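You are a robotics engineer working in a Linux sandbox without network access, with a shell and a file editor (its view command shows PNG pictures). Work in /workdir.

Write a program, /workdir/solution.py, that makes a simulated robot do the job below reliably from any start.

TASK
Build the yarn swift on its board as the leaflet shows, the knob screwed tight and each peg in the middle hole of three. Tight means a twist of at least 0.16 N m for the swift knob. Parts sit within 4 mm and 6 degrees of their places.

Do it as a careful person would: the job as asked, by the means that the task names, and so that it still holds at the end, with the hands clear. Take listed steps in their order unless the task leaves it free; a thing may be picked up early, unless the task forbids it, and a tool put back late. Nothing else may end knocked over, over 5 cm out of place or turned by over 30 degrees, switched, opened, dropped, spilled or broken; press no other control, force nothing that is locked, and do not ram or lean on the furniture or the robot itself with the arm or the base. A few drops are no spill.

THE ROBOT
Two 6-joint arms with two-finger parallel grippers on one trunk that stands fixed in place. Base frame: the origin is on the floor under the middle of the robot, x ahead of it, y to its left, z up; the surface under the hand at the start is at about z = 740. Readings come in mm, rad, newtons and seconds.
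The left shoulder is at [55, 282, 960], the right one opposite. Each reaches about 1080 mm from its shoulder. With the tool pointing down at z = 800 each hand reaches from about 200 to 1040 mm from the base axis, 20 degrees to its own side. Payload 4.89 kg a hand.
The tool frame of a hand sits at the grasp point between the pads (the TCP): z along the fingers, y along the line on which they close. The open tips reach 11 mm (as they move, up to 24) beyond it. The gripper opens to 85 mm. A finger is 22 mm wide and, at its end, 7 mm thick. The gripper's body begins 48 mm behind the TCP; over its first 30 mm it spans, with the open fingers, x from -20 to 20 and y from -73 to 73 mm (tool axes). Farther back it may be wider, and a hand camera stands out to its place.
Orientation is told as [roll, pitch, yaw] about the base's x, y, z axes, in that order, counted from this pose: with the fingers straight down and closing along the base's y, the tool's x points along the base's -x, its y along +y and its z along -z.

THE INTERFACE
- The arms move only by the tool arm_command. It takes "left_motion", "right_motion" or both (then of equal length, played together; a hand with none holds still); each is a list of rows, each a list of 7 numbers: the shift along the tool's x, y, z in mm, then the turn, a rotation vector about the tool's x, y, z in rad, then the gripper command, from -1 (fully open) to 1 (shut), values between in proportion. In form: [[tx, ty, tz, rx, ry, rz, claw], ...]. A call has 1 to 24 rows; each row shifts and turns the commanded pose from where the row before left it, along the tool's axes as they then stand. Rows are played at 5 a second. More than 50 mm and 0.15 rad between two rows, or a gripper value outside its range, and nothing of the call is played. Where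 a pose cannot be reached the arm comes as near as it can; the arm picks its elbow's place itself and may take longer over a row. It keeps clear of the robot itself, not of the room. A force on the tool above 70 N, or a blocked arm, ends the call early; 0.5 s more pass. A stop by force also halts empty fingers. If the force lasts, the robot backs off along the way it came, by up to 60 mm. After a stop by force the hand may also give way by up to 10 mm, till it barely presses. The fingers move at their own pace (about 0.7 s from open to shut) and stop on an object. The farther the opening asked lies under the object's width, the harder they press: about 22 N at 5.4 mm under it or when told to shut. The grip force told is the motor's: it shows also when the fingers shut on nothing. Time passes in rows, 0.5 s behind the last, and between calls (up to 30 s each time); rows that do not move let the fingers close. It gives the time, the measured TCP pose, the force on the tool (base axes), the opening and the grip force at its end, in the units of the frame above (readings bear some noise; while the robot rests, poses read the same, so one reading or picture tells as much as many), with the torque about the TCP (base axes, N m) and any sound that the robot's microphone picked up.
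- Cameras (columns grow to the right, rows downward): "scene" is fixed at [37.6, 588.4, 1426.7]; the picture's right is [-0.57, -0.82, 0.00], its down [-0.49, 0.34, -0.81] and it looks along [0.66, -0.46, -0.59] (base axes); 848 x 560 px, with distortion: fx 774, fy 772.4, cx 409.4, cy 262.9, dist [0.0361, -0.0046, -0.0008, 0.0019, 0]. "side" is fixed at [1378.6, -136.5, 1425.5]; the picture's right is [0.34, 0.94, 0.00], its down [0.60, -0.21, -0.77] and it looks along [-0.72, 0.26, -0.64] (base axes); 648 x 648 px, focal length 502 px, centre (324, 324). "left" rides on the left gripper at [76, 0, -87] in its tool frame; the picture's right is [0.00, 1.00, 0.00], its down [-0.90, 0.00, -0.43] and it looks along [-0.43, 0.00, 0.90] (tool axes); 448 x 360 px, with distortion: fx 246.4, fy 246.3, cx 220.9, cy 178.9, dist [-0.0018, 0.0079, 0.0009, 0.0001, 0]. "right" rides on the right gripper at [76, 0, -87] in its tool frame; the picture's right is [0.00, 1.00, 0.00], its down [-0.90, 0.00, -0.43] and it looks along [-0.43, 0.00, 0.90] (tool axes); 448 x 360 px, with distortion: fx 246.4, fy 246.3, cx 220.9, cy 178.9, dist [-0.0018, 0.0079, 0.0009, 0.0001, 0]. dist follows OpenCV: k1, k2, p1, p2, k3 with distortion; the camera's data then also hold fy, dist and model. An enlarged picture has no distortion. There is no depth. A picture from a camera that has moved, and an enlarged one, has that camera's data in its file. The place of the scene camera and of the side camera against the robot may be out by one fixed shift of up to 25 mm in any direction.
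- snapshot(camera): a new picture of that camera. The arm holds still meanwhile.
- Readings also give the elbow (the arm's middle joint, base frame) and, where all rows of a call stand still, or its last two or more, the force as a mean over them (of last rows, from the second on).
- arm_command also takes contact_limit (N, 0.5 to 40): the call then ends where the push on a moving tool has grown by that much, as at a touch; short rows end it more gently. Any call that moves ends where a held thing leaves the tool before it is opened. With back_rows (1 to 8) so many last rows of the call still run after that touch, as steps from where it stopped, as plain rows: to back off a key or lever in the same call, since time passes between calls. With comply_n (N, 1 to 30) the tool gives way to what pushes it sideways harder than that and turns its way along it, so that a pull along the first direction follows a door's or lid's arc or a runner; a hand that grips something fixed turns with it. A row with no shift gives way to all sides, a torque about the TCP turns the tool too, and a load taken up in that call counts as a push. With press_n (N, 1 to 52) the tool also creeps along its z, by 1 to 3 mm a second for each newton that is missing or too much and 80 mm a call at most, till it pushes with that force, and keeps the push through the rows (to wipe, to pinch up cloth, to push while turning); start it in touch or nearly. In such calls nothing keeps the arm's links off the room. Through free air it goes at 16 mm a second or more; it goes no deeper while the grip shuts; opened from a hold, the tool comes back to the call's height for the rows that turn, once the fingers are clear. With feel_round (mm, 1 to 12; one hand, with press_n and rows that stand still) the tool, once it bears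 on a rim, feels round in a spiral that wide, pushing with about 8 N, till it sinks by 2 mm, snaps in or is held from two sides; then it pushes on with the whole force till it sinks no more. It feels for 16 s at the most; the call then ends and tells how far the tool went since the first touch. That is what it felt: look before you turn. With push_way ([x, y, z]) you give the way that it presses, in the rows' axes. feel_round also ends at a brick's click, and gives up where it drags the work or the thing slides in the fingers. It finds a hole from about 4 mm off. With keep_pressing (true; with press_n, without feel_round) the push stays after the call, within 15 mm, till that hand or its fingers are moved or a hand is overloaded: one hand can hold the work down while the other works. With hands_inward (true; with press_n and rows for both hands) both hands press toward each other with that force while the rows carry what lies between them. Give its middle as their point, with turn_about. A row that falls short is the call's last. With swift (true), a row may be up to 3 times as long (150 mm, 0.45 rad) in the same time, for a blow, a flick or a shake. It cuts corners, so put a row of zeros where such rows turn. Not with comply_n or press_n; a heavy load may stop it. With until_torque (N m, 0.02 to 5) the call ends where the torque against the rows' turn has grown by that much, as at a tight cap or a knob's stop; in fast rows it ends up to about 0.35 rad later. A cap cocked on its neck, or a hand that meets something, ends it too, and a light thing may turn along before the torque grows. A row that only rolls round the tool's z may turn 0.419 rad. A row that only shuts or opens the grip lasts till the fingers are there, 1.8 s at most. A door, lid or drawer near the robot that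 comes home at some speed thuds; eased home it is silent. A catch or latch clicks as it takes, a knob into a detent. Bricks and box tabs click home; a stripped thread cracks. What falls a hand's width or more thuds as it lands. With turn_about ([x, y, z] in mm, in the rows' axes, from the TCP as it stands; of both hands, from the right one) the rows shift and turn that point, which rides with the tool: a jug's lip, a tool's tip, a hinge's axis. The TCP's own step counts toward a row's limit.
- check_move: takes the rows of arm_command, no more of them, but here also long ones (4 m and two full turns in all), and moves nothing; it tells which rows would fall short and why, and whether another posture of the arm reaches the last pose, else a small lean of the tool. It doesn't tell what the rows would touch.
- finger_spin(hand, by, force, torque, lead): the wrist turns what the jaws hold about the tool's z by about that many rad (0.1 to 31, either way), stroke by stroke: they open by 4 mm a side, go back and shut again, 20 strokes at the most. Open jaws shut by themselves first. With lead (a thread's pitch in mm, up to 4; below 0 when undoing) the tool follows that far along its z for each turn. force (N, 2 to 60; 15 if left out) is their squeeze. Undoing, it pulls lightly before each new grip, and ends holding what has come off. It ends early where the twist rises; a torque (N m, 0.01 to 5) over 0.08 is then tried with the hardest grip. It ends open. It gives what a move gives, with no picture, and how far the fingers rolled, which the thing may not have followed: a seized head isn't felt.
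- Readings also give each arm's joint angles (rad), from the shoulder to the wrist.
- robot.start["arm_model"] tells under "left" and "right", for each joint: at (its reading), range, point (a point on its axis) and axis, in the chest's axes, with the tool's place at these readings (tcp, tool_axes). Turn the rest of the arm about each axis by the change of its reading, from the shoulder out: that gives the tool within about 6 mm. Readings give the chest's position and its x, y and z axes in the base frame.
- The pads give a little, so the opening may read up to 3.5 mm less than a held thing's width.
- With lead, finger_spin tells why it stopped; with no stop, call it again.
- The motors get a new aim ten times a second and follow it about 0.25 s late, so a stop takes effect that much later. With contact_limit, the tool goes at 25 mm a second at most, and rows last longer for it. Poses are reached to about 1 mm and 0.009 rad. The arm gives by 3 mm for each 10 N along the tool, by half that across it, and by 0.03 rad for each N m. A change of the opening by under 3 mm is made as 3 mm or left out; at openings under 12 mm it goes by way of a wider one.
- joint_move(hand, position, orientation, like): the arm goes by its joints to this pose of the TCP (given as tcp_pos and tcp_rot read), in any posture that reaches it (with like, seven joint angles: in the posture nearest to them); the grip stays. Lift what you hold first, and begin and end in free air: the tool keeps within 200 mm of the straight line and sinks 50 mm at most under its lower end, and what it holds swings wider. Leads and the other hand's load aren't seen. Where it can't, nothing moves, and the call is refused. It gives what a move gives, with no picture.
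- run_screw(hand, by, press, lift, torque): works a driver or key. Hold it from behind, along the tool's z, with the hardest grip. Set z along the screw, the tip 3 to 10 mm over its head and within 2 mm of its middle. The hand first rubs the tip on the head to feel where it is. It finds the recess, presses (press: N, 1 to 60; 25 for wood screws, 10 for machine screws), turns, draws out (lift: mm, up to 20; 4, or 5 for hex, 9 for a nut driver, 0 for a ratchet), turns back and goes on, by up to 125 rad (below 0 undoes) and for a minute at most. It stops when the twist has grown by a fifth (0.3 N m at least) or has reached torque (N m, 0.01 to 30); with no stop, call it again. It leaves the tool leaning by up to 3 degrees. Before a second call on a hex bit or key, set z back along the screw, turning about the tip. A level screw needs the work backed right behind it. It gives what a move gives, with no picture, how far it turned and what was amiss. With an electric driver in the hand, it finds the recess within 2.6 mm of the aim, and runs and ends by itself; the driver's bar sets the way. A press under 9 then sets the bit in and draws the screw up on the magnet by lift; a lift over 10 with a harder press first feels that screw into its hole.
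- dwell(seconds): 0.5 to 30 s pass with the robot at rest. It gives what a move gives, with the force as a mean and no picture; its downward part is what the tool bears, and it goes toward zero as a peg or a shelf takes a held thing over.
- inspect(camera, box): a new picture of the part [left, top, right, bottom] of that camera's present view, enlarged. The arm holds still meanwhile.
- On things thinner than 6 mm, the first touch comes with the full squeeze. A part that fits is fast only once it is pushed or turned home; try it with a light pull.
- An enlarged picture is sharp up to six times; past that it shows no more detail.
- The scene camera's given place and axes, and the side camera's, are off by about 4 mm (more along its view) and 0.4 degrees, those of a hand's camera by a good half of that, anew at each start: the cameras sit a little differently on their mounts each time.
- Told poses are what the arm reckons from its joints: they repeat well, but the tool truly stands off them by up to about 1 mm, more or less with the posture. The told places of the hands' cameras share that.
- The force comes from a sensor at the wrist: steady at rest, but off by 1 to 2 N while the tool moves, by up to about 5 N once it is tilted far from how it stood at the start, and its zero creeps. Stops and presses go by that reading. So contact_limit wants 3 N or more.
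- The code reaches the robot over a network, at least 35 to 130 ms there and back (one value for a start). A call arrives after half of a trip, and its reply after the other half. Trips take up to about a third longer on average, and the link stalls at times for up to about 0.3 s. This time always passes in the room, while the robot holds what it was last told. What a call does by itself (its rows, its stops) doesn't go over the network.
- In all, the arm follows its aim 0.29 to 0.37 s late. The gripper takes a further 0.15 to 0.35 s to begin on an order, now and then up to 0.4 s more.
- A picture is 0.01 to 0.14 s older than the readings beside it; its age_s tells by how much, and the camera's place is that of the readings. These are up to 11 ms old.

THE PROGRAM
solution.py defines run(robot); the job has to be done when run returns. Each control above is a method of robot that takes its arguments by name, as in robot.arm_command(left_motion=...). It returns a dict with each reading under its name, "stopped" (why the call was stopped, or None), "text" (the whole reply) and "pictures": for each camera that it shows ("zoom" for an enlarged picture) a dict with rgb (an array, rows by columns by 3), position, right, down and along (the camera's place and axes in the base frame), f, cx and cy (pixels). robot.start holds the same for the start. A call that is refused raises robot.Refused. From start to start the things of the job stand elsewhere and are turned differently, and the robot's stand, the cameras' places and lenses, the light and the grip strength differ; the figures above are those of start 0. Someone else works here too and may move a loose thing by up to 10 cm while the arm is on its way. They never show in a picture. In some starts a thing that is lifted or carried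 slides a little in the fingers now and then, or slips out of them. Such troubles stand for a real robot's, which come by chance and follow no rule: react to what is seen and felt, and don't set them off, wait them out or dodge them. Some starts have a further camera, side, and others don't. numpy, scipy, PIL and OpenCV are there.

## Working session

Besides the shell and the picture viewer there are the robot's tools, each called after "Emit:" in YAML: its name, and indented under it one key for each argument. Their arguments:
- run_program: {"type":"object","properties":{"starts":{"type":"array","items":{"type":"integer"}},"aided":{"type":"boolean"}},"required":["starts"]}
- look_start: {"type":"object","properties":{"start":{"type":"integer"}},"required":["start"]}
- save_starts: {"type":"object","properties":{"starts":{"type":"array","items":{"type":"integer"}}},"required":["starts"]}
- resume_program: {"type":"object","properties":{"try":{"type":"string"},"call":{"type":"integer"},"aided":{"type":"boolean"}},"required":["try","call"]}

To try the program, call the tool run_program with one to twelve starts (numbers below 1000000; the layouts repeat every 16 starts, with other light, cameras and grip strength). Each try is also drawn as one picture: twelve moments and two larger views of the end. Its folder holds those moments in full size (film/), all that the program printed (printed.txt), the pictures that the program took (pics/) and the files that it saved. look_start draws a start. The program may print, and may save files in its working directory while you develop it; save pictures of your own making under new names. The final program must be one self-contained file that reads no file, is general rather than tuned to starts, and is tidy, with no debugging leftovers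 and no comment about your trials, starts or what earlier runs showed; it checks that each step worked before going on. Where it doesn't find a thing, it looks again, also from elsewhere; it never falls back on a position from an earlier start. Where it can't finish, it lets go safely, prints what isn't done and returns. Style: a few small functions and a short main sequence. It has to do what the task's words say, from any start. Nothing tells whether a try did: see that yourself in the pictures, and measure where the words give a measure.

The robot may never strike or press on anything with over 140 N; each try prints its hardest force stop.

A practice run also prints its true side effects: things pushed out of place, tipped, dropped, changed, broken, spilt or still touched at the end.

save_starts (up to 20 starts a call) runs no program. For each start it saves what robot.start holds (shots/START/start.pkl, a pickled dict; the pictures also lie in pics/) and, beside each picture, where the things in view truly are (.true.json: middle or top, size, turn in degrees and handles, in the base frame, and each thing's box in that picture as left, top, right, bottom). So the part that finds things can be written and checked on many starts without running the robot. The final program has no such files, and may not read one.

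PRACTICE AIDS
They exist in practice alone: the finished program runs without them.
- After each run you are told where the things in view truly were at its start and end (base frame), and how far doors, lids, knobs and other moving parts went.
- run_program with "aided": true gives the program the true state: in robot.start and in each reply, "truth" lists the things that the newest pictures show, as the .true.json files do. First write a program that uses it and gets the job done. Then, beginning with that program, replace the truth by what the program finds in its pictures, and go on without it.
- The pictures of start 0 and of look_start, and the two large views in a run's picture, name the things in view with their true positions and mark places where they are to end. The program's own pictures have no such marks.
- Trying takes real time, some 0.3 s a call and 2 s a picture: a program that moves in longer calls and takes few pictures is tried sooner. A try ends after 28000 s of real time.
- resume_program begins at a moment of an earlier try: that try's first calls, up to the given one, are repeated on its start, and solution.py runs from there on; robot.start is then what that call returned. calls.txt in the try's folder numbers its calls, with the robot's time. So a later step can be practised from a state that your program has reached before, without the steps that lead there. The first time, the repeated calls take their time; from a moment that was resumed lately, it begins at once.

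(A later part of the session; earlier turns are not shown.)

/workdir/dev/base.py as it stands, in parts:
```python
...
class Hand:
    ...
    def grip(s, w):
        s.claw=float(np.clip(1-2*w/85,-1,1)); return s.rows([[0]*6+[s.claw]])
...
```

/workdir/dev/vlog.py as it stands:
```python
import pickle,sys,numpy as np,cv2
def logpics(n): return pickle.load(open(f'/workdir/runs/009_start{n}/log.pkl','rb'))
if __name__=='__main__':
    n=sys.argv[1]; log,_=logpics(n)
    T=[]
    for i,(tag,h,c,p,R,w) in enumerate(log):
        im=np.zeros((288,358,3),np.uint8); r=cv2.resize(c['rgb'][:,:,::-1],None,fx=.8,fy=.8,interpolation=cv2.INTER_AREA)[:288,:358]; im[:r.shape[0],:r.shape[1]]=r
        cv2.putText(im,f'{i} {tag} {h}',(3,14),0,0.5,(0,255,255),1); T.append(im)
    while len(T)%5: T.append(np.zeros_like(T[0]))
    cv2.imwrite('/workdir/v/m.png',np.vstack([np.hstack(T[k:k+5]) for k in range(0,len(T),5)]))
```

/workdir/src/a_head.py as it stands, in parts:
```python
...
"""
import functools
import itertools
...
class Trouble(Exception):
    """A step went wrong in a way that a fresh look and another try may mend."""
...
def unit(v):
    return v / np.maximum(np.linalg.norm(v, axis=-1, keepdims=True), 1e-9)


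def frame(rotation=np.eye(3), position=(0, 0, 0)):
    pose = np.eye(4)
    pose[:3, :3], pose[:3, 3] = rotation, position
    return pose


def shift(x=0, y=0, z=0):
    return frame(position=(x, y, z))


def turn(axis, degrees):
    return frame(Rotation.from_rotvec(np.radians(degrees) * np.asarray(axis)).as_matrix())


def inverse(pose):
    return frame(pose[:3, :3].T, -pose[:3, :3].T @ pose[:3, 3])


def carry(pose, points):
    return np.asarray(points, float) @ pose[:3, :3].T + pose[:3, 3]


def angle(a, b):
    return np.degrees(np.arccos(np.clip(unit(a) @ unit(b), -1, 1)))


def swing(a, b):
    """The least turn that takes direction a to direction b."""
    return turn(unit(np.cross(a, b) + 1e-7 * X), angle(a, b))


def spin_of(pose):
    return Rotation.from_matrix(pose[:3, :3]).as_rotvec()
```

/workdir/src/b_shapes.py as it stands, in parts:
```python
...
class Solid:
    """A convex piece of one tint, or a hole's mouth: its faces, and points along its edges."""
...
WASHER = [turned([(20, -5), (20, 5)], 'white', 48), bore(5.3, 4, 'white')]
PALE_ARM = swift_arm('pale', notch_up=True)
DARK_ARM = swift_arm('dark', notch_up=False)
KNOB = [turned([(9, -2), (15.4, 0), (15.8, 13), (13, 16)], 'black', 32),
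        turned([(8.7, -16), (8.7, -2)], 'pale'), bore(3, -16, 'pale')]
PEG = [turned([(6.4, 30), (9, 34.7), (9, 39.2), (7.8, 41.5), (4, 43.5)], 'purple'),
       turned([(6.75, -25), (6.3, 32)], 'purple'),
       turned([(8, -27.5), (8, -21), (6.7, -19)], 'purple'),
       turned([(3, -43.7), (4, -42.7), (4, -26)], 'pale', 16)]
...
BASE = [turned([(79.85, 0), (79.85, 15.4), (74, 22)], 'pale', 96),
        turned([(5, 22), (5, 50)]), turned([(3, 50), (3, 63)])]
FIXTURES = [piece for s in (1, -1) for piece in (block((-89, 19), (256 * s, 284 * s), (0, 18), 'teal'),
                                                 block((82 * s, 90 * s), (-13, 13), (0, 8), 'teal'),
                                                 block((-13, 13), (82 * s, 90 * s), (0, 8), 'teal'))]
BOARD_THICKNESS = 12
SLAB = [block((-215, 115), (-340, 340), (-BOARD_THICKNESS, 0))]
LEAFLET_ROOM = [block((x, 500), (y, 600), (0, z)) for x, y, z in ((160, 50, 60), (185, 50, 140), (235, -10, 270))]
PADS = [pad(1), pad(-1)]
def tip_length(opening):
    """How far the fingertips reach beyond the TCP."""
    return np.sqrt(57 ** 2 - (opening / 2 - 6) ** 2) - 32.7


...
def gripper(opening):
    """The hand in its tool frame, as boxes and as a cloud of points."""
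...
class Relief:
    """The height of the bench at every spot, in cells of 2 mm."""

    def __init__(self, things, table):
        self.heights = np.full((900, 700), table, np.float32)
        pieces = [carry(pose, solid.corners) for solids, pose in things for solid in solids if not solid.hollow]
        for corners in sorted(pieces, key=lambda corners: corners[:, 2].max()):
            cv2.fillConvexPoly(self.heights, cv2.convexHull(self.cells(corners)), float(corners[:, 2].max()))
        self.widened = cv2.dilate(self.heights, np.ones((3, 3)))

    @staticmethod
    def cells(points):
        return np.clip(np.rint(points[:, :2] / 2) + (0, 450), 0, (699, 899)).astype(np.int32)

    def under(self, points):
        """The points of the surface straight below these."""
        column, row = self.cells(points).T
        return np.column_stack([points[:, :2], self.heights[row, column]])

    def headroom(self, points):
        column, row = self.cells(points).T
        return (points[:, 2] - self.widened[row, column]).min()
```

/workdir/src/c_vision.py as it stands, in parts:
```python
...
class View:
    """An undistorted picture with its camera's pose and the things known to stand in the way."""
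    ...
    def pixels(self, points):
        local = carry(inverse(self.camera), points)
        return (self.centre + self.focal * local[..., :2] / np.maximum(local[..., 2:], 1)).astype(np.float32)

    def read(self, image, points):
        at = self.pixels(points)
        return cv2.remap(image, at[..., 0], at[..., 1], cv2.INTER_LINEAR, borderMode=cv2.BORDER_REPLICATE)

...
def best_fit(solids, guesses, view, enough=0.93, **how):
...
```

```bash
cd /workdir; python - <<'E'
s=open('src/b_shapes.py').read()
s=s.replace('''    def __init__(self, things, table):
        self.heights = np.full((900, 700), table, np.float32)''','''    def __init__(self, things, table, margin=2):
        heights = np.full((900, 700), table, np.float32)''')
s=s.replace("cv2.fillConvexPoly(self.heights,","cv2.fillConvexPoly(heights,")
s=s.replace("self.widened = cv2.dilate(self.heights, np.ones((3, 3)))","self.heights = cv2.dilate(heights, np.ones((margin + 1, margin + 1)))")
s=s.replace('''        column, row = self.cells(points).T
        return (points[:, 2] - self.widened[row, column]).min()''','''        return (points - self.under(points))[:, 2].min()''')
s=s.replace('''"""The height of the bench at every spot, in cells of 2 mm."""''','''"""The height of the bench at every spot, in cells of 2 mm, with each thing widened by margin."""''')
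open('src/b_shapes.py','w').write(s)
E
cat > src/d_hand.py <<'E'

# ---------------------------------------------------------------- the hands

OPEN = 85
WRIST_BALL = np.array([(x, y, -np.sqrt(46 ** 2 - x * x - y * y))
                       for x, y in itertools.product(range(-44, 45, 11), repeat=2) if np.hypot(x, y) < 46])


def camera_pose(picture):
    return frame(np.column_stack([picture[key] for key in ('right', 'down', 'along')]), picture['position'])


class Hand:
    """One arm with its gripper and camera. load is the kind of part it holds, at pose held in the tool."""

    def __init__(self, robot, name):
        self.robot, self.name, self.side = robot, name, 1 if name == 'left' else -1
        self.shoulder = np.add(robot.start['chest position'], robot.start['arm_model'][name]['point'][0])
        self.home = shift(450, 420 * self.side, 1100) @ turn(Y, 180)
        self.lens = robot.start['pictures'][name]
        self.note(robot.start)
        self.mount = self.told_mount = inverse(self.pose) @ camera_pose(self.lens)
        self.opening, self.load, self.held = OPEN, None, None

    def note(self, reply):
        rotation = Rotation.from_euler('xyz', reply[f'{self.name}_tcp_rot']).as_matrix()
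        self.pose = frame(rotation, reply[f'{self.name}_tcp_pos']) @ turn(Y, 180)
        self.width, self.twist = reply[f'{self.name}_gripper_width'], reply[f'{self.name}_moment'][2]

    def joints(self, position, pointing):
        """Where the three wrist joints stand, from the tool backward."""
        last = position - 242 * pointing
        dx, dy, _ = (last - self.shoulder).T
        heading = np.arctan2(dy, dx) + self.side * np.arcsin(134 / np.hypot(dx, dy))
        across = np.transpose([-np.sin(heading), np.cos(heading), 0 * heading])
        middle = last - 100 * unit(np.cross(pointing, across))
        return last, middle, middle + self.side * 134 * across

    def strain(self, poses):
        """How awkward each of these tool poses is for the arm; infinite where it can't take it."""
        x, y, z, position = np.moveaxis(poses[:, :3], 2, 0)
        last, middle, first = self.joints(position, z)
        stretch = np.linalg.norm(first - self.shoulder, axis=1)
        roll = np.degrees(np.arccos((x * unit(middle - last)).sum(1).clip(-1, 1)))
        askew = abs((z * unit(middle - first)).sum(1))
        cost = (stretch / 300 + np.maximum(stretch - 795, 0) / 15 + (roll / 150) ** 2
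                + angle(z, -Z) / 30 + 3 * abs(y[:, 2]))
        return np.where((stretch < 811) & (roll < 165) & (askew < 0.85), cost, np.inf)

    def posture(self, pose):
        """A tool pose as its place, the way it points and the roll of the last joint."""
        last, middle, _ = self.joints(pose[:3, 3], pose[:3, 2])
        x, y, _ = (middle - last) @ pose[:3, :3]
        return np.array([*pose[:3, 3], *pose[:3, 2], np.arctan2(-y, x)])

    def pose_in(self, posture):
        """The tool pose of a posture, drawn in toward the shoulder if it is out of reach."""
        position, z = posture[:3], unit(posture[3:6])
        for _ in range(4):
            last, middle, first = self.joints(position, z)
            excess = max(np.linalg.norm(first - self.shoulder) - 814, 0)
            position = position - excess * unit((first - self.shoulder) * (1, 1, 0))
        x = carry(turn(z, np.degrees(posture[6])), unit(middle - last))
        return frame(np.column_stack([x, np.cross(z, x), z]), position)

    def line(self, start, end):
        """Tool poses from one posture to another."""
        span = np.linalg.norm((end - start) / (35, 35, 35, 0.12, 0.12, 0.12, 0.13))
        return [self.pose_in(posture) for posture in np.linspace(start, end, int(span) + 2)]

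    def body(self, pose, opening):
        """Points of the gripper, the wrist and the forearm's end, with the tool at pose."""
        last, middle, first = self.joints(pose[:3, 3], pose[:3, 2])
        chain = [last + 60 * pose[:3, 2], last, middle, first, first + 200 * unit(self.shoulder - first)]
        centres = np.vstack([np.linspace(a, b, 4) for a, b in itertools.pairwise(chain)])
        return np.vstack([carry(pose, gripper(round(opening))[1]), *(centres[:, None] + WRIST_BALL)])

    def play(self, poses, stride=40, **guard):
        """Take the tool through these poses. Tells whether it was stopped on the way."""
        rows, claw = [], 1 - 2 * self.opening / OPEN
        for start, end in itertools.pairwise([self.pose, *poses, poses[-1]]):
            step, spin = (inverse(start) @ end)[:3, 3], spin_of(inverse(start) @ end)
            count = int(max(np.linalg.norm(step) / stride, np.linalg.norm(spin) / 0.148)) + 1
            rows += [[*Rotation.from_rotvec(-spin * n / count).apply(step / count), *spin / count, claw]
                     for n in range(count)]
        for n in range(0, len(rows), 24):
            reply = self.robot.arm_command(**{f'{self.name}_motion': np.array(rows[n:n + 24]).tolist()}, **guard)
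            self.note(reply)
            if reply['stopped']:
                return True
        return False

    def move(self, *poses, stride=40):
        if self.play(poses, stride) or distance(self.pose, poses[-1]) > 12:
            raise Trouble(f'the {self.name} hand was stopped on its way')

    def jaws(self, opening):
        self.opening = opening
        self.play([self.pose])

    def look(self, points=None, screens=()):
        """A view through the hand's camera, enlarged to take in these points."""
        size = np.array(self.lens['rgb'].shape[1::-1])
        at = np.array([0 * size, size]) if points is None else View(self.lens, self.pose @ self.mount).pixels(points)
        low, high = np.clip([at.min(0) - 8, at.max(0) + 8], 0, size)
        half = size / 2 * max(*(high - low) / size, 1 / 6)
        middle = np.clip((low + high) / 2, half, size - half)
        box = np.rint([*middle - half, *middle + half]).astype(int).tolist()
        picture = self.robot.inspect(camera=self.name, box=box)['pictures']['zoom']
        self.pose = camera_pose(picture) @ inverse(self.told_mount)
        return View(picture, self.pose @ self.mount, [(gripper(round(self.width))[0], self.pose), *screens])

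    def calibrate(self):
        """Correct the camera's place on the hand by where it sees the open pads."""
        view = self.look(carry(self.pose, np.vstack([solid.corners for solid in PADS])))
        view.screens = []
        guesses = [self.pose @ shift(*offset) for offset in itertools.product((-2, 2), (-2, 2), (-3, 0, 3))]
        pads, _ = best_fit(PADS, guesses, view, enough=0.97, reach=3, slack=(4, 4, 4, 0.2, 0.2, 0.2))
        pads, score = fit(PADS, pads, view, reach=1, slack=(3, 3, 3, 0.2, 0.2, 0.2))
        if score < 0.8:
            raise Trouble(f'the {self.name} camera does not show the pads')
        self.mount = inverse(pads) @ view.camera
E
python - <<'E'
s=open('/workdir/src/a_head.py').read()
s=s.replace('''def swing(a, b):''','''def distance(a, b):
    return np.linalg.norm(a[:3, 3] - b[:3, 3])


def heading_of(pose):
    return np.degrees(np.arctan2(pose[1, 0], pose[0, 0]))


def swing(a, b):''')
open('/workdir/src/a_head.py','w').write(s)
E
cat > src/e_bench.py <<'E'

# ---------------------------------------------------------------- the bench

STAND_OFF = 45
DEPTHS = (13, 9, 6, 3, 1)


class Kind:
    """A sort of part. loose holds where they were seen, seats the places on the swift still to fill.

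    entry is how far above its seat it first meets the swift. It is gripped across width at one of
    the spots, and can lie at one of the tilts.
    """

    def __init__(self, name, solids, seats, entry, width, spots, tilts=(0,)):
        self.name, self.solids, self.seats, self.entry, self.width = name, solids, seats, entry, width
        self.loose, self.tilts, self.opening = [], tilts, width + 16
        self.points = np.vstack([solid.points[::3] for solid in solids])
        self.round = np.ptp(self.points[:, 0]) < 100
        leans = [s * lean for lean in (0, 5, 10, 15, 25, 35, 45, 55, 70, 90, 115, 135, 145, 160) for s in (1, -1)][1:]
        choices = [(spot, lean, depth) for spot in spots for lean in leans if abs(lean) < max(tilts) + 50
                   for depth in DEPTHS]
        self.grips = np.array([shift(*spot) @ turn(Y, 180 + lean) @ shift(z=depth - tip_length(width))
                               for spot, lean, depth in choices])
        self.weakness = [(DEPTHS[0] - depth) / 8 + spots.index(spot) / 4 for spot, _, depth in choices]

    def rests(self, step, tilts=()):
        """The poses in which it can lie on the origin, step degrees apart."""
        return [shift(z=-carry(turn(Y, tilt), self.points)[:, 2].min()) @ turn(Z, yaw) @ turn(Y, tilt)
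                for tilt in (*self.tilts, *tilts)
                for yaw in range(0, 360 if tilt % 180 else 1 if self.round else 180, step)]

    def stances(self, pose):
        """The poses in which it looks the same as in this one, and offers the jaws a level grip."""
        if self.round:
            pose = pose @ turn(Z, np.degrees(np.arctan2(pose[2, 1], pose[2, 0])))
        step = 15 if self.round and abs(pose[2, 2]) > 0.95 else 180
        return np.array([pose @ turn(Z, spin) for spin in range(0, 360, step)])

    def nearest_stance(self, pose, like):
        """The same place as pose, turned about the part's axis to be as near to like as it can."""
        if self.round:
            return frame((swing(like[:3, 2], pose[:3, 2]) @ like)[:3, :3], pose[:3, 3])
        return pose @ turn(Z, 0 if pose[:3, 0] @ like[:3, 0] > 0 else 180)


def parts_list():
    """The parts in the leaflet's order."""
    arm_spots = [(x, 0, 0) for x in (32, -32, 45, -45)]
    peg_seats = [turn(Z, yaw) @ shift(150, 0, 77.5) for yaw in (0, 90, -90, 180)]
    return [Kind('washer', WASHER, [shift(z=27)], 41, 40.3, [(0, 0, 0)]),
            Kind('pale arm', PALE_ARM, [shift(z=41) @ turn(Z, 90)], 31, 28, arm_spots),
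            Kind('dark arm', DARK_ARM, [shift(z=41)], 22, 28, arm_spots),
            Kind('knob', KNOB, [shift(z=75)], 4, 31.4, [(0, 0, 7)], tilts=(0, 66, 180)),
            Kind('peg', PEG, peg_seats, 16, 17.6, [(0, 0, 37)], tilts=(0, 89))]


class Bench:
    """What is known of the scene: the board, the swift as built so far, the loose parts and the hands."""

    def __init__(self, robot):
        self.hands = [Hand(robot, 'left'), Hand(robot, 'right')]
        self.kinds, self.built = parts_list(), list(BASE)
        self.board = self.swift = None

    def things(self, but=None):
        loose = [(kind.solids, pose) for kind in self.kinds for pose in kind.loose]
        held = [(hand.load.solids, hand.pose @ hand.held) for hand in self.hands if hand.load]
        return [(SLAB + FIXTURES, self.board), (self.built, self.swift), *loose, *held]

    def relief(self, *more, margin=2):
        loose = [(kind.solids, pose) for kind in self.kinds for pose in kind.loose]
        things = [(SLAB + FIXTURES + LEAFLET_ROOM, self.board), (self.built, self.swift), *loose, *more]
        return Relief(things, self.board[2, 3] - BOARD_THICKNESS, margin)

    def route(self, hand, goal):
        """The lowest way up, across and down to goal that keeps clear of everything."""
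        def room(relief, pose):
            load = carry(pose @ hand.held, hand.load.points) if hand.load else np.empty((0, 3))
            return relief.headroom(np.vstack([hand.body(pose, max(hand.width, hand.opening)), load]))

        tight, wide = self.relief(), self.relief(margin=24)
        start, end = hand.posture(hand.pose), hand.posture(goal)
        for height in min(start[2], end[2]) + np.arange(0, 400, 20):
            above = [np.array([*posture[:2], max(posture[2], height), *posture[3:]]) for posture in (start, end)]
            up, across, down = hand.line(start, above[0]), hand.line(*above), hand.line(end, above[1])
            if (all(room(wide, pose) > 15 for pose in across) and
                    all(room(tight, pose) > min(room(tight, leg[0]), 3) - 1 for leg in (up, down) for pose in leg)):
                return up[1:] + across + down[::-1]
        raise Trouble(f'there is no clear way for the {hand.name} hand')

    def travel(self, hand, goal):
        """Take one hand to goal, with the other out of its way."""
        for other in self.hands:
            if other is not hand and distance(other.pose, other.home) > 30:
                other.move(*self.route(other, other.home))
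        hand.move(*self.route(hand, goal))


# ---------------------------------------------------------------- choosing a grip

Plan = collections.namedtuple('Plan', 'cost hand grip start goal')


def holds(bench, kind, pose, choices):
    """For each (hand, grip number) that can hold a part at pose: its cost and the part's stance."""
    relief, stances, ways = bench.relief((kind.solids, pose)), kind.stances(pose), {}
    closing = shift(z=tip_length(kind.width) - tip_length(kind.opening))
    for hand, number in choices:
        tools = stances @ kind.grips[number]
        costs = np.max([hand.strain(poses) for poses in
                        (tools, tools @ shift(z=-STAND_OFF), shift(z=kind.entry + 10) @ tools)], axis=0)
        for n in np.argsort(costs):
            if costs[n] >= ways.get((hand, number), [np.inf])[0]:
                break
            room = min(relief.headroom(hand.body(tools[n] @ offset, kind.opening))
                       for offset in (closing, shift(z=-STAND_OFF)))
            if room > 1.5 and costs[n] + 2 / room < ways.get((hand, number), [np.inf])[0]:
                ways[hand, number] = costs[n] + 2 / room, stances[n]
    return ways


def transfers(kind, here, there):
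    """The plans that take a part from one place to another in a single grip."""
    return [Plan(here[way][0] + there[way][0] + kind.weakness[way[1]], way[0], kind.grips[way[1]],
                 here[way][1], there[way][1]) for way in here if way in there]


def free_places(bench, kind):
    """Poses on the board in which a part could be set down."""
    relief = bench.relief(margin=8)
    spots = [(-120, 0), (-180, 0), (-140, 150), (-140, -150), (40, 170), (40, -170)]
    rests = kind.rests(45, tilts=[100] if 180 in kind.tilts else [])
    poses = [bench.board @ shift(*spot) @ rest for spot in spots for rest in rests]
    return [pose for pose in poses if relief.headroom(carry(pose, kind.points)) > -1]


def choose(bench, kind):
    """The best plan to take a loose part to the next seat, or else to where it can be gripped better."""
    every = list(itertools.product(bench.hands, range(len(kind.grips))))
    sighted = [(hand, n) for hand, n in every if np.hypot(*(kind.grips[n] @ hand.mount)[:2, 3]) > 40]
    seat = holds(bench, kind, bench.swift @ kind.seats[0], sighted)
    plans = [plan for pose in kind.loose for plan in transfers(kind, holds(bench, kind, pose, seat), seat)]
    if not plans:
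        here = holds(bench, kind, kind.loose[0], every)
        for place in free_places(bench, kind):
            there = transfers(kind, here, holds(bench, kind, place, here))
            onward = there and transfers(kind, holds(bench, kind, place, seat), seat)
            rest = min((plan.cost for plan in onward), default=30 + angle(place[:3, 2], Z))
            plans += [plan._replace(cost=plan.cost + rest) for plan in there]
    if not plans:
        raise Trouble(f'the {kind.name} lies where no hand can grip it')
    return min(plans, key=lambda plan: plan.cost)
E
sed -i 's/^import functools/import collections\nimport functools/' src/a_head.py
cat > dev/p1.py <<'E'
from lib import *
import time,types
def fake(n):
    r=types.SimpleNamespace(start=pickle.load(open(f'/workdir/shots/{n}/start.pkl','rb')))
    T={}
    for f in glob.glob(f'/workdir/shots/{n}/pics/*.true.json'):
        for t in json.load(open(f))['things']: T[t['name']]=t
    b=Bench(r); S=np.array(T['pale swift arm']['centre'])+[120,0,-9]; b.board=b.swift=shift(*S)
    W,P,D,K,G=b.kinds
    W.loose=[shift(*T['bearing washer']['centre'])]; P.loose=[shift(*T['pale swift arm']['centre'])@turn(Z,90)]
    t=T['dark swift arm']; D.loose=[shift(*t['centre'])@turn(Z,t['yaw'])@turn(X,-t['tilt'])]
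    t=T['swift knob']; K.loose=[shift(*t['centre'])@turn(Z,{66:10,67:-10}.get(t['tilt'],0))@turn(Y,t['tilt'])]
    G.loose=[b.board@shift(x,y,45.5) for x in (0,-70) for y in (270,-270)]
    for h in b.hands: h.pose=h.home
    return b
def desc(h,T):
    j=h.joints(T[:3,3],T[:3,2]); return 'lean %2.0f roll %4.0f str %3.0f'%(angle(T[:3,2],-Z),np.degrees(h.posture(T)[6]),np.linalg.norm(j[2]-h.shoulder))
if __name__=='__main__':
  for n in map(int,sys.argv[1:]):
    b=fake(n); print('L',n,b.board[:3,3])
    for k in b.kinds:
        while k.seats:
            t=time.time()
            try: p=choose(b,k)
            except Trouble as e: print('  !!',e); k.seats.pop(0); continue
            t=time.time()-t; h=p.hand; num=[i for i,g in enumerate(k.grips) if np.allclose(g,p.grip)][0]
            h.opening=h.width=k.opening
            try:
                r1=b.route(h,p.start@p.grip@shift(z=-45))
                k.loose=[q for q in k.loose if distance(q,p.start)>1]
                h.pose=shift(z=k.entry+10)@p.start@p.grip; h.load=k; h.held=inverse(p.grip); h.opening=0; h.width=k.width
                r2=b.route(h,shift(z=k.entry+9)@p.goal@p.grip); rr=f'{len(r1)} {len(r2)} top {max(q[2,3] for q in r2):.0f}'
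            except Trouble as e: rr='!! '+str(e)
            h.load=None; h.pose=p.goal@p.grip@shift(z=-45)
            direct=distance(p.goal,b.swift@k.seats[0])<1
            print(f'  {k.name:8} {h.name[0]} cost {p.cost:5.1f} inlean {np.degrees(np.arctan2(-p.grip[0,2],-p.grip[2,2])):4.0f} depth {DEPTHS[num%len(DEPTHS)]:2} x {p.grip[0,3]:3.0f} | {desc(h,p.start@p.grip)} | {desc(h,p.goal@p.grip)} | {rr} {t:.1f}s','' if direct else f'VIA {p.goal[:3,3]-b.board[:3,3]} tilt {angle(p.goal[:3,2],Z):.0f}')
            if direct:
                s=k.seats.pop(0); s=shift(z=67) if k.name=='knob' else s
                b.built+=[Solid(carry(s,o.corners),o.tint,o.hollow) for o in k.solids]
            else:
                g=p.goal
                if 90<angle(g[:3,2],Z)<120: g=frame((turn(unit(np.cross(g[:3,2],Z)),34)@g)[:3,:3],[*g[:2,3],767])
                k.loose.append(g)
E
cd dev; export OMP_NUM_THREADS=1 OPENBLAS_NUM_THREADS=1; time python p1.py 13 2 0 1
```

```text
L 13 [705. -40. 752.]
  washer   l cost   7.0 inlean   -0 depth  1 x  -0 | lean  0 roll   -1 str 630 | lean  0 roll    4 str 686 | 19 9 top 870 1.7s 
  pale arm r cost   6.2 inlean   -0 depth  6 x  32 | lean  0 roll  -63 str 557 | lean  0 roll  -68 str 660 | 20 9 top 860 0.9s 
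  dark arm r cost   5.8 inlean   -0 depth  6 x -32 | lean  0 roll  -67 str 469 | lean  0 roll   21 str 616 | 10 30 top 1071 0.9s 
  knob     r cost   4.8 inlean   -0 depth 13 x  -0 | lean  0 roll   -7 str 676 | lean  0 roll    5 str 649 | 11 12 top 879 1.3s 
  peg      r cost   4.6 inlean   -5 depth 13 x  -1 | lean  5 roll   -2 str 463 | lean  5 roll    2 str 764 | 13 15 top 912 1.6s 
  peg      l cost   3.9 inlean   -0 depth 13 x  -0 | lean  0 roll   -6 str 507 | lean  0 roll    0 str 624 | 14 10 top 912 1.8s 
  peg      r cost   4.0 inlean   -0 depth 13 x  -0 | lean  0 roll   -2 str 555 | lean  0 roll   -7 str 593 | 13 9 top 912 1.1s 
  peg      l cost   4.0 inlean   -0 depth 13 x  -0 | lean  0 roll   -5 str 573 | lean  0 roll   -1 str 584 | 8 14 top 912 0.8s 
L 2 [905.  60. 752.]
  washer   l cost   8.3 inlean   -5 depth  1 x  -2 | lean  5 roll   -5 str 754 | lean  5 roll    0 str 789 | 21 10 top 869 0.5s 
  pale arm l cost   8.1 inlean   -5 depth  3 x -34 | lean  5 roll   77 str 678 | lean  5 roll   79 str 794 | 16 9 top 863 0.5s 
  dark arm l cost   7.0 inlean   -0 depth  6 x -32 | lean  0 roll   74 str 632 | lean  0 roll  -15 str 784 | 10 24 top 971 0.5s 
  !! the knob lies where no hand can grip it
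  peg      l cost   7.8 inlean  -45 depth 13 x  -8 | lean 45 roll    3 str 517 | lean 45 roll    2 str 799 | 16 16 top 908 0.3s 
  peg      l cost   5.2 inlean   -0 depth 13 x  -0 | lean  0 roll    3 str 750 | lean  0 roll   -5 str 777 | 16 9 top 912 0.7s 
  peg      r cost   5.4 inlean   -5 depth 13 x  -1 | lean  5 roll  -10 str 680 | lean  5 roll   -2 str 790 | 18 10 top 912 0.7s 
  peg      r cost   5.2 inlean   -0 depth 13 x  -0 | lean  0 roll    5 str 771 | lean  0 roll   -4 str 751 | 8 14 top 912 0.7s 
L 0 [755.  10. 752.]
  washer   l cost   6.8 inlean   -0 depth  1 x  -0 | lean  0 roll   -6 str 580 | lean  0 roll   -6 str 700 | 17 12 top 870 1.5s 
  pale arm l cost   6.6 inlean   -0 depth  6 x  32 | lean  0 roll   63 str 616 | lean  0 roll   67 str 719 | 15 9 top 860 0.9s 
  dark arm l cost   6.1 inlean   -0 depth  6 x -32 | lean  0 roll   73 str 482 | lean  0 roll  -22 str 674 | 11 19 top 871 0.9s 
  knob     r cost   7.5 inlean  -70 depth 13 x -10 | lean  4 roll   -5 str 791 | lean 70 roll   -4 str 546 | 22 21 top 902 0.6s 
  peg      l cost   5.3 inlean  -15 depth 13 x  -3 | lean 15 roll   -1 str 473 | lean 15 roll   -3 str 778 | 13 15 top 911 1.2s 
  peg      l cost   4.4 inlean   -0 depth 13 x  -0 | lean  0 roll   -0 str 610 | lean  0 roll    5 str 650 | 13 9 top 912 1.2s 
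  peg      r cost   4.2 inlean   -0 depth 13 x  -0 | lean  0 roll    2 str 546 | lean  0 roll   -3 str 657 | 16 10 top 912 1.0s 
  peg      r cost   4.2 inlean   -0 depth 13 x  -0 | lean  0 roll    2 str 614 | lean  0 roll   -3 str 603 | 8 14 top 912 0.8s 
L 1 [805. -40. 752.]
  washer   l cost   7.6 inlean   -0 depth  1 x  -0 | lean  0 roll    2 str 752 | lean  0 roll    7 str 770 | 22 10 top 870 1.2s 
  pale arm r cost   6.8 inlean   -0 depth  6 x  32 | lean  0 roll  -67 str 639 | lean  0 roll  -70 str 746 | 21 9 top 860 0.9s 
  dark arm r cost   8.6 inlean   -0 depth  1 x -32 | lean 20 roll  -74 str 431 | lean  0 roll   19 str 703 | 12 31 top 1073 0.9s 
  knob     r cost   5.2 inlean   -0 depth 13 x  -0 | lean  0 roll   -4 str 730 | lean  0 roll    3 str 736 | 14 16 top 879 0.9s 
  peg      r cost   5.9 inlean  -25 depth 13 x  -5 | lean 25 roll   -2 str 476 | lean 25 roll    0 str 771 | 13 15 top 911 0.8s 
  peg      l cost   4.5 inlean   -0 depth 13 x  -0 | lean  0 roll   -5 str 602 | lean  0 roll    2 str 714 | 14 10 top 912 1.6s 
  peg      r cost   4.6 inlean   -0 depth 13 x  -0 | lean  0 roll   -2 str 654 | lean  0 roll    7 str 687 | 14 9 top 912 0.8s 
  peg      l cost   4.6 inlean   -0 depth 13 x  -0 | lean  0 roll   -4 str 669 | lean  0 roll    3 str 660 | 8 14 top 912 0.8s 
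real	0m34.299s
user	0m33.789s
sys	0m0.336s
```

```bash
cd /workdir; python - <<'E'
s=open('src/e_bench.py').read()
s=s.replace("(DEPTHS[0] - depth) / 8 + spots","6 / (depth + 2) + spots")
s=s.replace("2 / room","1 / room").replace("margin=24","margin=20")
s=s.replace("sighted = [(hand, n) for hand, n in every if np.hypot(*(kind.grips[n] @ hand.mount)[:2, 3]) > 40]",
 "sighted = [(hand, n) for hand, n in every\n               if angle(kind.grips[n, :3, 2], -Z) < 50 and np.hypot(*(kind.grips[n] @ hand.mount)[:2, 3]) > 40]")
open('src/e_bench.py','w').write(s)
E
cat > dev/p2.py <<'E'
from p1 import *
b=fake(2)
for k in b.kinds[:3]:
    s=k.seats.pop(0); b.built+=[Solid(carry(s,o.corners),o.tint,o.hollow) for o in k.solids]; k.loose=[]
k=b.kinds[3]; h=b.hands[1]; pose=k.loose[0]; rel=b.relief((k.solids,pose))
closing = shift(z=tip_length(k.width) - tip_length(k.opening))
for lean in (30,35,40,45,50,55,60):
  for depth in (3,1):
    g=shift(0,0,7)@turn(Y,180+(180-lean))@shift(z=depth-tip_length(k.width))
    for sg in (1,-1):
      g=shift(0,0,7)@turn(Y,sg*lean)@shift(z=depth-tip_length(k.width))
      o=''
      for a in range(0,360,8):
        T=pose@turn(Z,a)@g
        j=h.joints(T[:3,3],T[:3,2]); st=np.linalg.norm(j[2]-h.shoulder)
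        if st<813:
            B=h.body(T@closing,k.opening); n=len(gripper(round(k.opening))[1])
            o+=f' [{np.degrees(np.arctan2(T[1,2],T[0,2])):.0f}: {st:.0f} r{np.degrees(h.posture(T)[6]):.0f} {rel.headroom(B[:n]):.1f} {rel.headroom(B[n:]):.0f} {rel.headroom(h.body(T@shift(z=-45),k.opening)):.0f}]'
      print(lean,depth,sg,o)
E
cd dev; python p2.py
```

```text
30 3 1 
30 3 -1 
30 1 1 
30 1 -1 
35 3 1 
35 3 -1 
35 1 1 
35 1 -1 
40 3 1  [20: 813 r169 1.1 -0 34]
40 3 -1  [16: 813 r-7 -2.0 0 -23]
40 1 1  [20: 812 r169 2.6 1 37] [12: 812 r177 2.6 0 38]
40 1 -1  [24: 812 r-14 2.6 2 -22] [16: 812 r-7 2.6 2 -28]
45 3 1  [36: 812 r155 0.5 5 33] [28: 806 r163 0.5 -19 19] [20: 804 r170 0.5 -23 15] [12: 805 r177 0.5 -23 16] [4: 809 r-176 0.5 -24 14]
45 3 -1  [0: 812 r7 -28.3 -23 -25] [32: 809 r-21 -8.3 -13 -46] [24: 805 r-14 -8.3 -23 -46] [16: 804 r-7 -8.3 -23 -46] [8: 807 r0 -28.3 -25 -25]
45 1 1  [36: 810 r155 1.9 6 28] [28: 805 r163 1.9 -17 21] [20: 802 r170 1.9 -22 17] [12: 803 r177 1.9 -22 17] [4: 808 r-176 1.9 -23 16]
45 1 -1  [0: 811 r7 -26.8 -21 -24] [32: 807 r-21 -6.9 -11 -45] [24: 803 r-14 -6.9 -21 -45] [16: 803 r-7 -6.9 -21 -45] [8: 805 r0 -32.9 -23 -24]
50 3 1  [36: 806 r157 -0.1 -25 6] [28: 800 r164 -0.1 -43 9] [20: 798 r171 -0.1 -46 -2] [12: 799 r177 -0.1 -46 6] [4: 803 r-176 -0.1 -47 -3] [-4: 811 r-170 -0.1 -46 -10]
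50 3 -1  [0: 807 r7 -42.8 -45 -40] [40: 810 r-27 -20.2 22 0] [32: 803 r-20 -20.2 -36 -68] [24: 799 r-13 -20.2 -45 -63] [16: 798 r-6 -36.5 -45 -68] [8: 801 r0 -48.3 -47 -40]
50 1 1  [36: 805 r157 1.2 -1 7] [28: 799 r164 1.2 -42 10] [20: 796 r171 1.2 -45 -1] [12: 797 r177 1.2 -44 7] [4: 802 r-176 1.2 -46 -2] [-4: 810 r-170 1.2 -45 -9]
50 1 -1  [0: 805 r7 -41.6 -44 -39] [40: 809 r-27 -18.9 41 2] [32: 801 r-20 -18.9 -34 -67] [24: 797 r-13 -18.9 -44 -67] [16: 796 r-6 -47.0 -44 -67] [8: 799 r0 -47.0 -46 -39]
55 3 1  [36: 804 r159 -0.6 -27 -15] [28: 797 r165 -0.6 -62 -11] [20: 795 r172 -0.6 -70 -27] [12: 796 r177 -0.6 -69 -15] [4: 801 r-177 -18.3 -69 -20] [-4: 809 r-171 -0.6 -69 -28]
55 3 -1  [0: 804 r6 -57.5 -69 -55] [40: 808 r-25 -31.9 26 -20] [32: 800 r-18 -31.9 -53 -84] [24: 796 r-11 -31.9 -68 -84] [16: 795 r-5 -50.7 -69 -84] [8: 798 r0 -62.4 -71 -55]
55 1 1  [44: 812 r151 -21.9 30 -19] [36: 802 r159 -17.1 -25 -14] [28: 796 r165 0.5 -61 -14] [20: 793 r172 0.5 -68 -9] [12: 794 r177 0.5 -67 -14] [4: 799 r-177 -17.1 -68 -19] [-4: 807 r-171 0.5 -68 -27]
55 1 -1  [0: 803 r6 -56.3 -68 -54] [40: 806 r-25 -30.7 27 -19] [32: 798 r-18 -30.7 -51 -83] [24: 794 r-12 -30.7 -66 -83] [16: 793 r-6 -61.2 -68 -83] [8: 796 r0 -61.2 -68 -54]
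60 3 1  [36: 804 r161 -34.1 -51 -36] [28: 797 r167 -11.9 -87 -32] [20: 794 r173 -11.9 -92 -34] [12: 795 r178 -34.1 -92 -36] [4: 801 r-177 -38.3 -93 -40] [-4: 810 r-172 -7.7 -94 -37]
60 3 -1  [0: 805 r5 -72.1 -93 -70] [40: 809 r-22 -43.4 1 -36] [32: 800 r-16 -43.4 -77 -100] [24: 795 r-10 -43.4 -92 -100] [16: 794 r-5 -64.9 -93 -100] [8: 797 r0 -72.1 -93 -70]
60 1 1  [44: 813 r154 -41.5 6 -39] [36: 803 r161 -33.1 -14 -35] [28: 796 r167 -33.1 -86 -31] [20: 792 r172 -33.1 -91 -31] [12: 793 r178 -33.1 -91 -35] [4: 799 r-177 -37.3 -92 -39] [-4: 808 r-172 -6.7 -93 -36]
60 1 -1  [0: 803 r5 -71.1 -90 -69] [40: 807 r-22 -42.4 2 -39] [32: 799 r-16 -42.4 -76 -99] [24: 794 r-10 -42.4 -91 -99] [16: 792 r-5 -42.4 -92 -99] [8: 796 r0 -75.4 -92 -69]
```

```bash
cd /workdir; python - <<'E'
s=open('src/e_bench.py').read()
a=s.index('def holds('); b=s.index('def transfers(')
s=s[:a]+'''def holds(bench, kind, pose, choices):
    """For each (hand, grip number) that can hold a part at pose: its cost and the part's stance."""
    tight, wide = bench.relief((kind.solids, pose)), bench.relief(margin=10, but=pose)
    closing, backed = shift(z=tip_length(kind.width) - tip_length(kind.opening)), shift(z=-STAND_OFF)
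    stances, ways = kind.stances(pose), {}
    for hand, number in choices:
        tools, best = stances @ kind.grips[number], np.inf
        costs = np.max([hand.strain(at) for at in (tools, tools @ backed, shift(z=kind.entry + 8) @ tools)], axis=0)
        for n in np.argsort(costs):
            if costs[n] >= best:
                break
            if tight.headroom(carry(tools[n] @ closing, gripper(round(kind.opening))[1])) > 1.5:
                body = np.vstack([hand.body(tools[n] @ offset, kind.opening) for offset in (closing, backed)])
                cost = costs[n] + max(-wide.headroom(body), 0) / 15
                if cost < best and tight.headroom(body) > 1.5:
                    best, ways[hand, number] = cost, (cost, stances[n])
    return ways


'''+s[b:]
s=s.replace('''    def relief(self, *more, margin=2):
        loose = [(kind.solids, pose) for kind in self.kinds for pose in kind.loose]''','''    def relief(self, *more, margin=2, but=None):
        loose = [(kind.solids, pose) for kind in self.kinds for pose in kind.loose if pose is not but]''')
s=s.replace("step = 15 if self.round","step = 6 if self.round")
s=s.replace("leans = [s * lean for lean in (0, 5, 10, 15, 25, 35, 45, 55, 70, 90, 115, 135, 145, 160) for s in (1, -1)][1:]\n","")
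s=s.replace("""                choices = [(spot, lean, depth) for spot in spots for lean in leans if abs(lean) < max(tilts) + 50
                   for depth in DEPTHS]""","""        choices = [(spot, lean, depth) for spot in spots for lean in LEANS if abs(lean) < max(tilts) + 50
                   for depth in DEPTHS]""")
s=s.replace("DEPTHS = (13, 9, 6, 3, 1)","DEPTHS = (13, 6, 3, 1)\nLEANS = sorted({s * lean for s in (1, -1) for lean in (0, 5, 10, 15, 25, 35, 45, 65, 90, 115, 135, 140, 150)})")
open('src/e_bench.py','w').write(s)
s=open('src/d_hand.py').read()
s=s.replace("(stretch < 811) & (roll < 165)","(stretch < 813.5) & (roll < 168)").replace("- 814, 0)","- 815.5, 0)")
open('src/d_hand.py','w').write(s)
E
cd dev; export OMP_NUM_THREADS=1 OPENBLAS_NUM_THREADS=1; (time python p1.py 2 0 13 | cut -c1-170) > /tmp/a.txt 2>&1 & cd /workdir/dev; python p1.py 11 14 1 8 5 6| grep -v "lean  0.*lean  0.*top 9[01]" | cut -c1-170; wait; cat /tmp/a.txt
```

```text
L 11 [755. 110. 752.]
  washer   l cost   5.3 inlean   -0 depth  3 x  -0 | lean  0 roll    2 str 557 | lean  0 roll   -2 str 654 | 17 10 top 868 0.6s 
  pale arm l cost   5.8 inlean   -0 depth  6 x  32 | lean  0 roll   71 str 559 | lean  0 roll   74 str 670 | 16 9 top 860 0.8s 
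  dark arm l cost   5.4 inlean   -0 depth  6 x -45 | lean  0 roll   76 str 468 | lean  0 roll  -15 str 615 | 10 18 top 871 0.9s 
  knob     l cost  16.3 inlean  150 depth  3 x  10 | lean 30 roll    5 str 777 | lean 50 roll   22 str 673 | 14 25 top 881 3.2s VIA [-140.    150.     17.59] tilt 100
  knob     l cost   6.3 inlean  -35 depth 13 x  -6 | lean 31 roll -130 str 349 | lean 35 roll   10 str 520 | 28 26 top 873 0.3s 
  peg      l cost   5.1 inlean   -5 depth 13 x  -1 | lean  5 roll    3 str 504 | lean  5 roll   -6 str 783 | 13 16 top 912 0.7s 
L 14 [805. -40. 752.]
  washer   l cost   6.1 inlean   -0 depth  3 x  -0 | lean  0 roll   -1 str 692 | lean  0 roll    1 str 769 | 20 10 top 868 0.8s 
  pale arm r cost   6.2 inlean   -0 depth  6 x  32 | lean  0 roll  -67 str 639 | lean  0 roll  -70 str 746 | 21 9 top 860 1.2s 
  dark arm r cost   5.9 inlean   -0 depth  6 x -45 | lean  0 roll  -71 str 546 | lean  0 roll   19 str 691 | 10 24 top 951 1.1s 
  knob     r cost  12.7 inlean  -90 depth 13 x -10 | lean 23 roll   17 str 756 | lean 24 roll   10 str 450 | 13 16 top 860 4.2s VIA [-140.   -150.     14.39] tilt 66
  knob     r cost   6.7 inlean  -45 depth 13 x  -7 | lean 21 roll    7 str 638 | lean 45 roll   -6 str 574 | 11 17 top 873 0.3s 
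  peg      r cost   6.2 inlean  -25 depth 13 x  -5 | lean 25 roll   -9 str 475 | lean 25 roll   -3 str 770 | 13 15 top 911 0.4s 
L 1 [805. -40. 752.]
  washer   l cost   6.3 inlean   -0 depth  3 x  -0 | lean  0 roll   -1 str 752 | lean  0 roll    1 str 769 | 22 10 top 868 0.8s 
  pale arm r cost   6.2 inlean   -0 depth  6 x  32 | lean  0 roll  -67 str 639 | lean  0 roll  -70 str 746 | 21 9 top 860 1.2s 
  dark arm r cost   8.5 inlean   -0 depth  1 x -32 | lean 20 roll  -74 str 431 | lean  0 roll   19 str 703 | 12 25 top 953 0.9s 
  knob     r cost   5.3 inlean   -0 depth 13 x  -0 | lean  0 roll    2 str 730 | lean  0 roll   -0 str 736 | 14 16 top 879 0.4s 
  peg      r cost   6.2 inlean  -25 depth 13 x  -5 | lean 25 roll   -9 str 474 | lean 25 roll   -3 str 770 | 14 15 top 911 0.4s 
L 8 [855. 110. 752.]
  washer   l cost   5.9 inlean   -0 depth  3 x  -0 | lean  0 roll   -1 str 641 | lean  0 roll   -0 str 747 | 18 11 top 868 0.6s 
  pale arm l cost   6.4 inlean   -0 depth  6 x  32 | lean  0 roll   73 str 648 | lean  0 roll   76 str 761 | 16 9 top 860 0.9s 
  dark arm l cost   6.0 inlean   -0 depth  6 x -45 | lean  0 roll   78 str 559 | lean  0 roll  -13 str 707 | 10 18 top 871 0.8s 
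  knob     r cost   7.6 inlean  -25 depth  6 x  -7 | lean 25 roll  -17 str 791 | lean 25 roll   -4 str 748 | 24 13 top 873 0.3s 
  peg      l cost   6.5 inlean  -25 depth 13 x  -5 | lean 25 roll    8 str 518 | lean 25 roll    8 str 792 | 14 15 top 911 0.2s 
  peg      r cost   5.5 inlean   -5 depth 13 x  -1 | lean  5 roll   -2 str 648 | lean  5 roll   -1 str 764 | 13 9 top 912 0.5s 
L 5 [855.  10. 752.]
  washer   l cost   6.4 inlean   -0 depth  3 x  -0 | lean  0 roll  -54 str 656 | lean  0 roll   -1 str 788 | 22 15 top 868 0.8s 
  pale arm l cost   6.7 inlean   -0 depth  6 x -32 | lean  0 roll   71 str 665 | lean  0 roll   73 str 775 | 16 9 top 860 1.2s 
  dark arm l cost   6.3 inlean   -0 depth  6 x -45 | lean  0 roll   70 str 605 | lean  0 roll  -20 str 750 | 10 18 top 871 1.0s 
  knob     r cost   6.0 inlean   -5 depth 13 x  -1 | lean  5 roll    1 str 780 | lean  5 roll   -4 str 781 | 21 15 top 879 0.4s 
  peg      l cost   7.1 inlean  -35 depth 13 x  -6 | lean 35 roll    6 str 497 | lean 35 roll    8 str 794 | 16 16 top 910 0.3s 
L 6 [855. -90. 752.]
  washer   r cost   8.0 inlean  -15 depth  1 x  -6 | lean 15 roll  -11 str 789 | lean 15 roll   -5 str 687 | 25 11 top 869 0.6s 
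  pale arm r cost   6.4 inlean   -0 depth  6 x  32 | lean  0 roll  -72 str 657 | lean  0 roll  -74 str 769 | 15 9 top 860 0.9s 
  dark arm r cost   6.0 inlean   -0 depth  6 x -45 | lean  0 roll  -83 str 534 | lean  0 roll   14 str 714 | 11 26 top 951 0.9s 
  knob     r cost   5.6 inlean   -0 depth 13 x  -0 | lean  0 roll   -1 str 788 | lean  0 roll    2 str 761 | 12 13 top 879 0.4s 
  peg      r cost   6.9 inlean  -35 depth 13 x  -6 | lean 35 roll   -6 str 486 | lean 35 roll   -6 str 765 | 14 16 top 910 0.3s 
L 2 [905.  60. 752.]
  washer   l cost   7.5 inlean   -5 depth  1 x  -2 | lean  5 roll    1 str 754 | lean  5 roll   10 str 789 | 21 10 top 869 0.4s 
  pale arm l cost   7.5 inlean   -5 depth  6 x -34 | lean  5 roll   77 str 678 | lean  5 roll   79 str 794 | 15 9 top 860 0.7s 
  dark arm l cost   6.5 inlean   -0 depth  6 x -45 | lean  0 roll   75 str 626 | lean  0 roll  -15 str 773 | 10 18 top 871 0.7s 
  knob     r cost  21.5 inlean -135 depth  1 x -16 | lean 45 roll  155 str 810 | lean 35 roll  -85 str 617 | 37 42 top 879 1.1s VIA [-140.   -150.     17.59] tilt 100
  knob     r cost   7.6 inlean  -45 depth 13 x  -7 | lean 21 roll  -67 str 717 | lean 45 roll   -7 str 711 | 13 19 top 874 0.2s 
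  peg      l cost   8.0 inlean  -45 depth 13 x  -8 | lean 45 roll    9 str 515 | lean 45 roll   10 str 798 | 16 16 top 908 0.2s 
  peg      l cost   5.6 inlean   -0 depth 13 x  -0 | lean  0 roll    3 str 750 | lean  0 roll    1 str 777 | 16 9 top 912 0.3s 
  peg      r cost   5.7 inlean   -5 depth 13 x  -1 | lean  5 roll   -0 str 680 | lean  5 roll   -5 str 790 | 14 10 top 912 0.4s 
  peg      r cost   5.5 inlean   -0 depth 13 x  -0 | lean  0 roll   -1 str 771 | lean  0 roll    2 str 751 | 8 14 top 912 0.3s 
L 0 [755.  10. 752.]
  washer   l cost   5.7 inlean   -0 depth  3 x  -0 | lean  0 roll   66 str 580 | lean  0 roll   -3 str 700 | 19 17 top 868 0.8s 
  pale arm l cost   6.0 inlean   -0 depth  6 x  32 | lean  0 roll   63 str 616 | lean  0 roll   67 str 719 | 15 9 top 860 1.4s 
  dark arm l cost   5.6 inlean   -0 depth  6 x -45 | lean  0 roll   74 str 476 | lean  0 roll  -22 str 663 | 11 19 top 871 1.3s 
  knob     r cost  12.4 inlean  -90 depth 13 x -10 | lean 24 roll   -5 str 712 | lean 24 roll   16 str 428 | 22 17 top 861 3.9s VIA [-140.   -150.     14.39] tilt 66
  knob     r cost   6.6 inlean  -45 depth 13 x  -7 | lean 21 roll   12 str 608 | lean 45 roll   -7 str 554 | 11 17 top 873 0.3s 
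  peg      l cost   5.6 inlean  -15 depth 13 x  -3 | lean 15 roll    6 str 472 | lean 15 roll    0 str 777 | 13 15 top 911 0.6s 
  peg      l cost   4.7 inlean   -0 depth 13 x  -0 | lean  0 roll   -0 str 610 | lean  0 roll    2 str 650 | 13 9 top 912 0.8s 
  peg      r cost   4.5 inlean   -0 depth 13 x  -0 | lean  0 roll    2 str 546 | lean  0 roll   -0 str 657 | 14 9 top 912 0.6s 
  peg      r cost   4.5 inlean   -0 depth 13 x  -0 | lean  0 roll    2 str 614 | lean  0 roll   -3 str 603 | 8 14 top 912 0.4s 
L 13 [705. -40. 752.]
  washer   l cost   5.7 inlean   -0 depth  3 x  -0 | lean  0 roll   32 str 630 | lean  0 roll   -2 str 685 | 19 11 top 868 1.2s 
  pale arm r cost   5.6 inlean   -0 depth  6 x  32 | lean  0 roll  -63 str 557 | lean  0 roll  -68 str 660 | 20 9 top 860 1.0s 
  dark arm r cost   5.3 inlean   -0 depth  6 x -45 | lean  0 roll  -68 str 461 | lean  0 roll   21 str 605 | 10 24 top 951 1.0s 
  knob     r cost   4.9 inlean   -0 depth 13 x  -0 | lean  0 roll    2 str 676 | lean  0 roll    2 str 649 | 11 11 top 879 0.5s 
  peg      r cost   4.9 inlean   -5 depth 13 x  -1 | lean  5 roll   -2 str 463 | lean  5 roll   -1 str 764 | 13 15 top 912 0.8s 
  peg      l cost   4.3 inlean   -0 depth 13 x  -0 | lean  0 roll    0 str 507 | lean  0 roll   -3 str 624 | 13 9 top 912 0.6s 
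  peg      r cost   4.3 inlean   -0 depth 13 x  -0 | lean  0 roll   -2 str 555 | lean  0 roll    2 str 593 | 13 9 top 912 0.4s 
  peg      l cost   4.3 inlean   -0 depth 13 x  -0 | lean  0 roll    1 str 573 | lean  0 roll   -1 str 584 | 8 14 top 912 0.3s 

real	0m24.105s
user	0m23.241s
sys	0m0.728s
```

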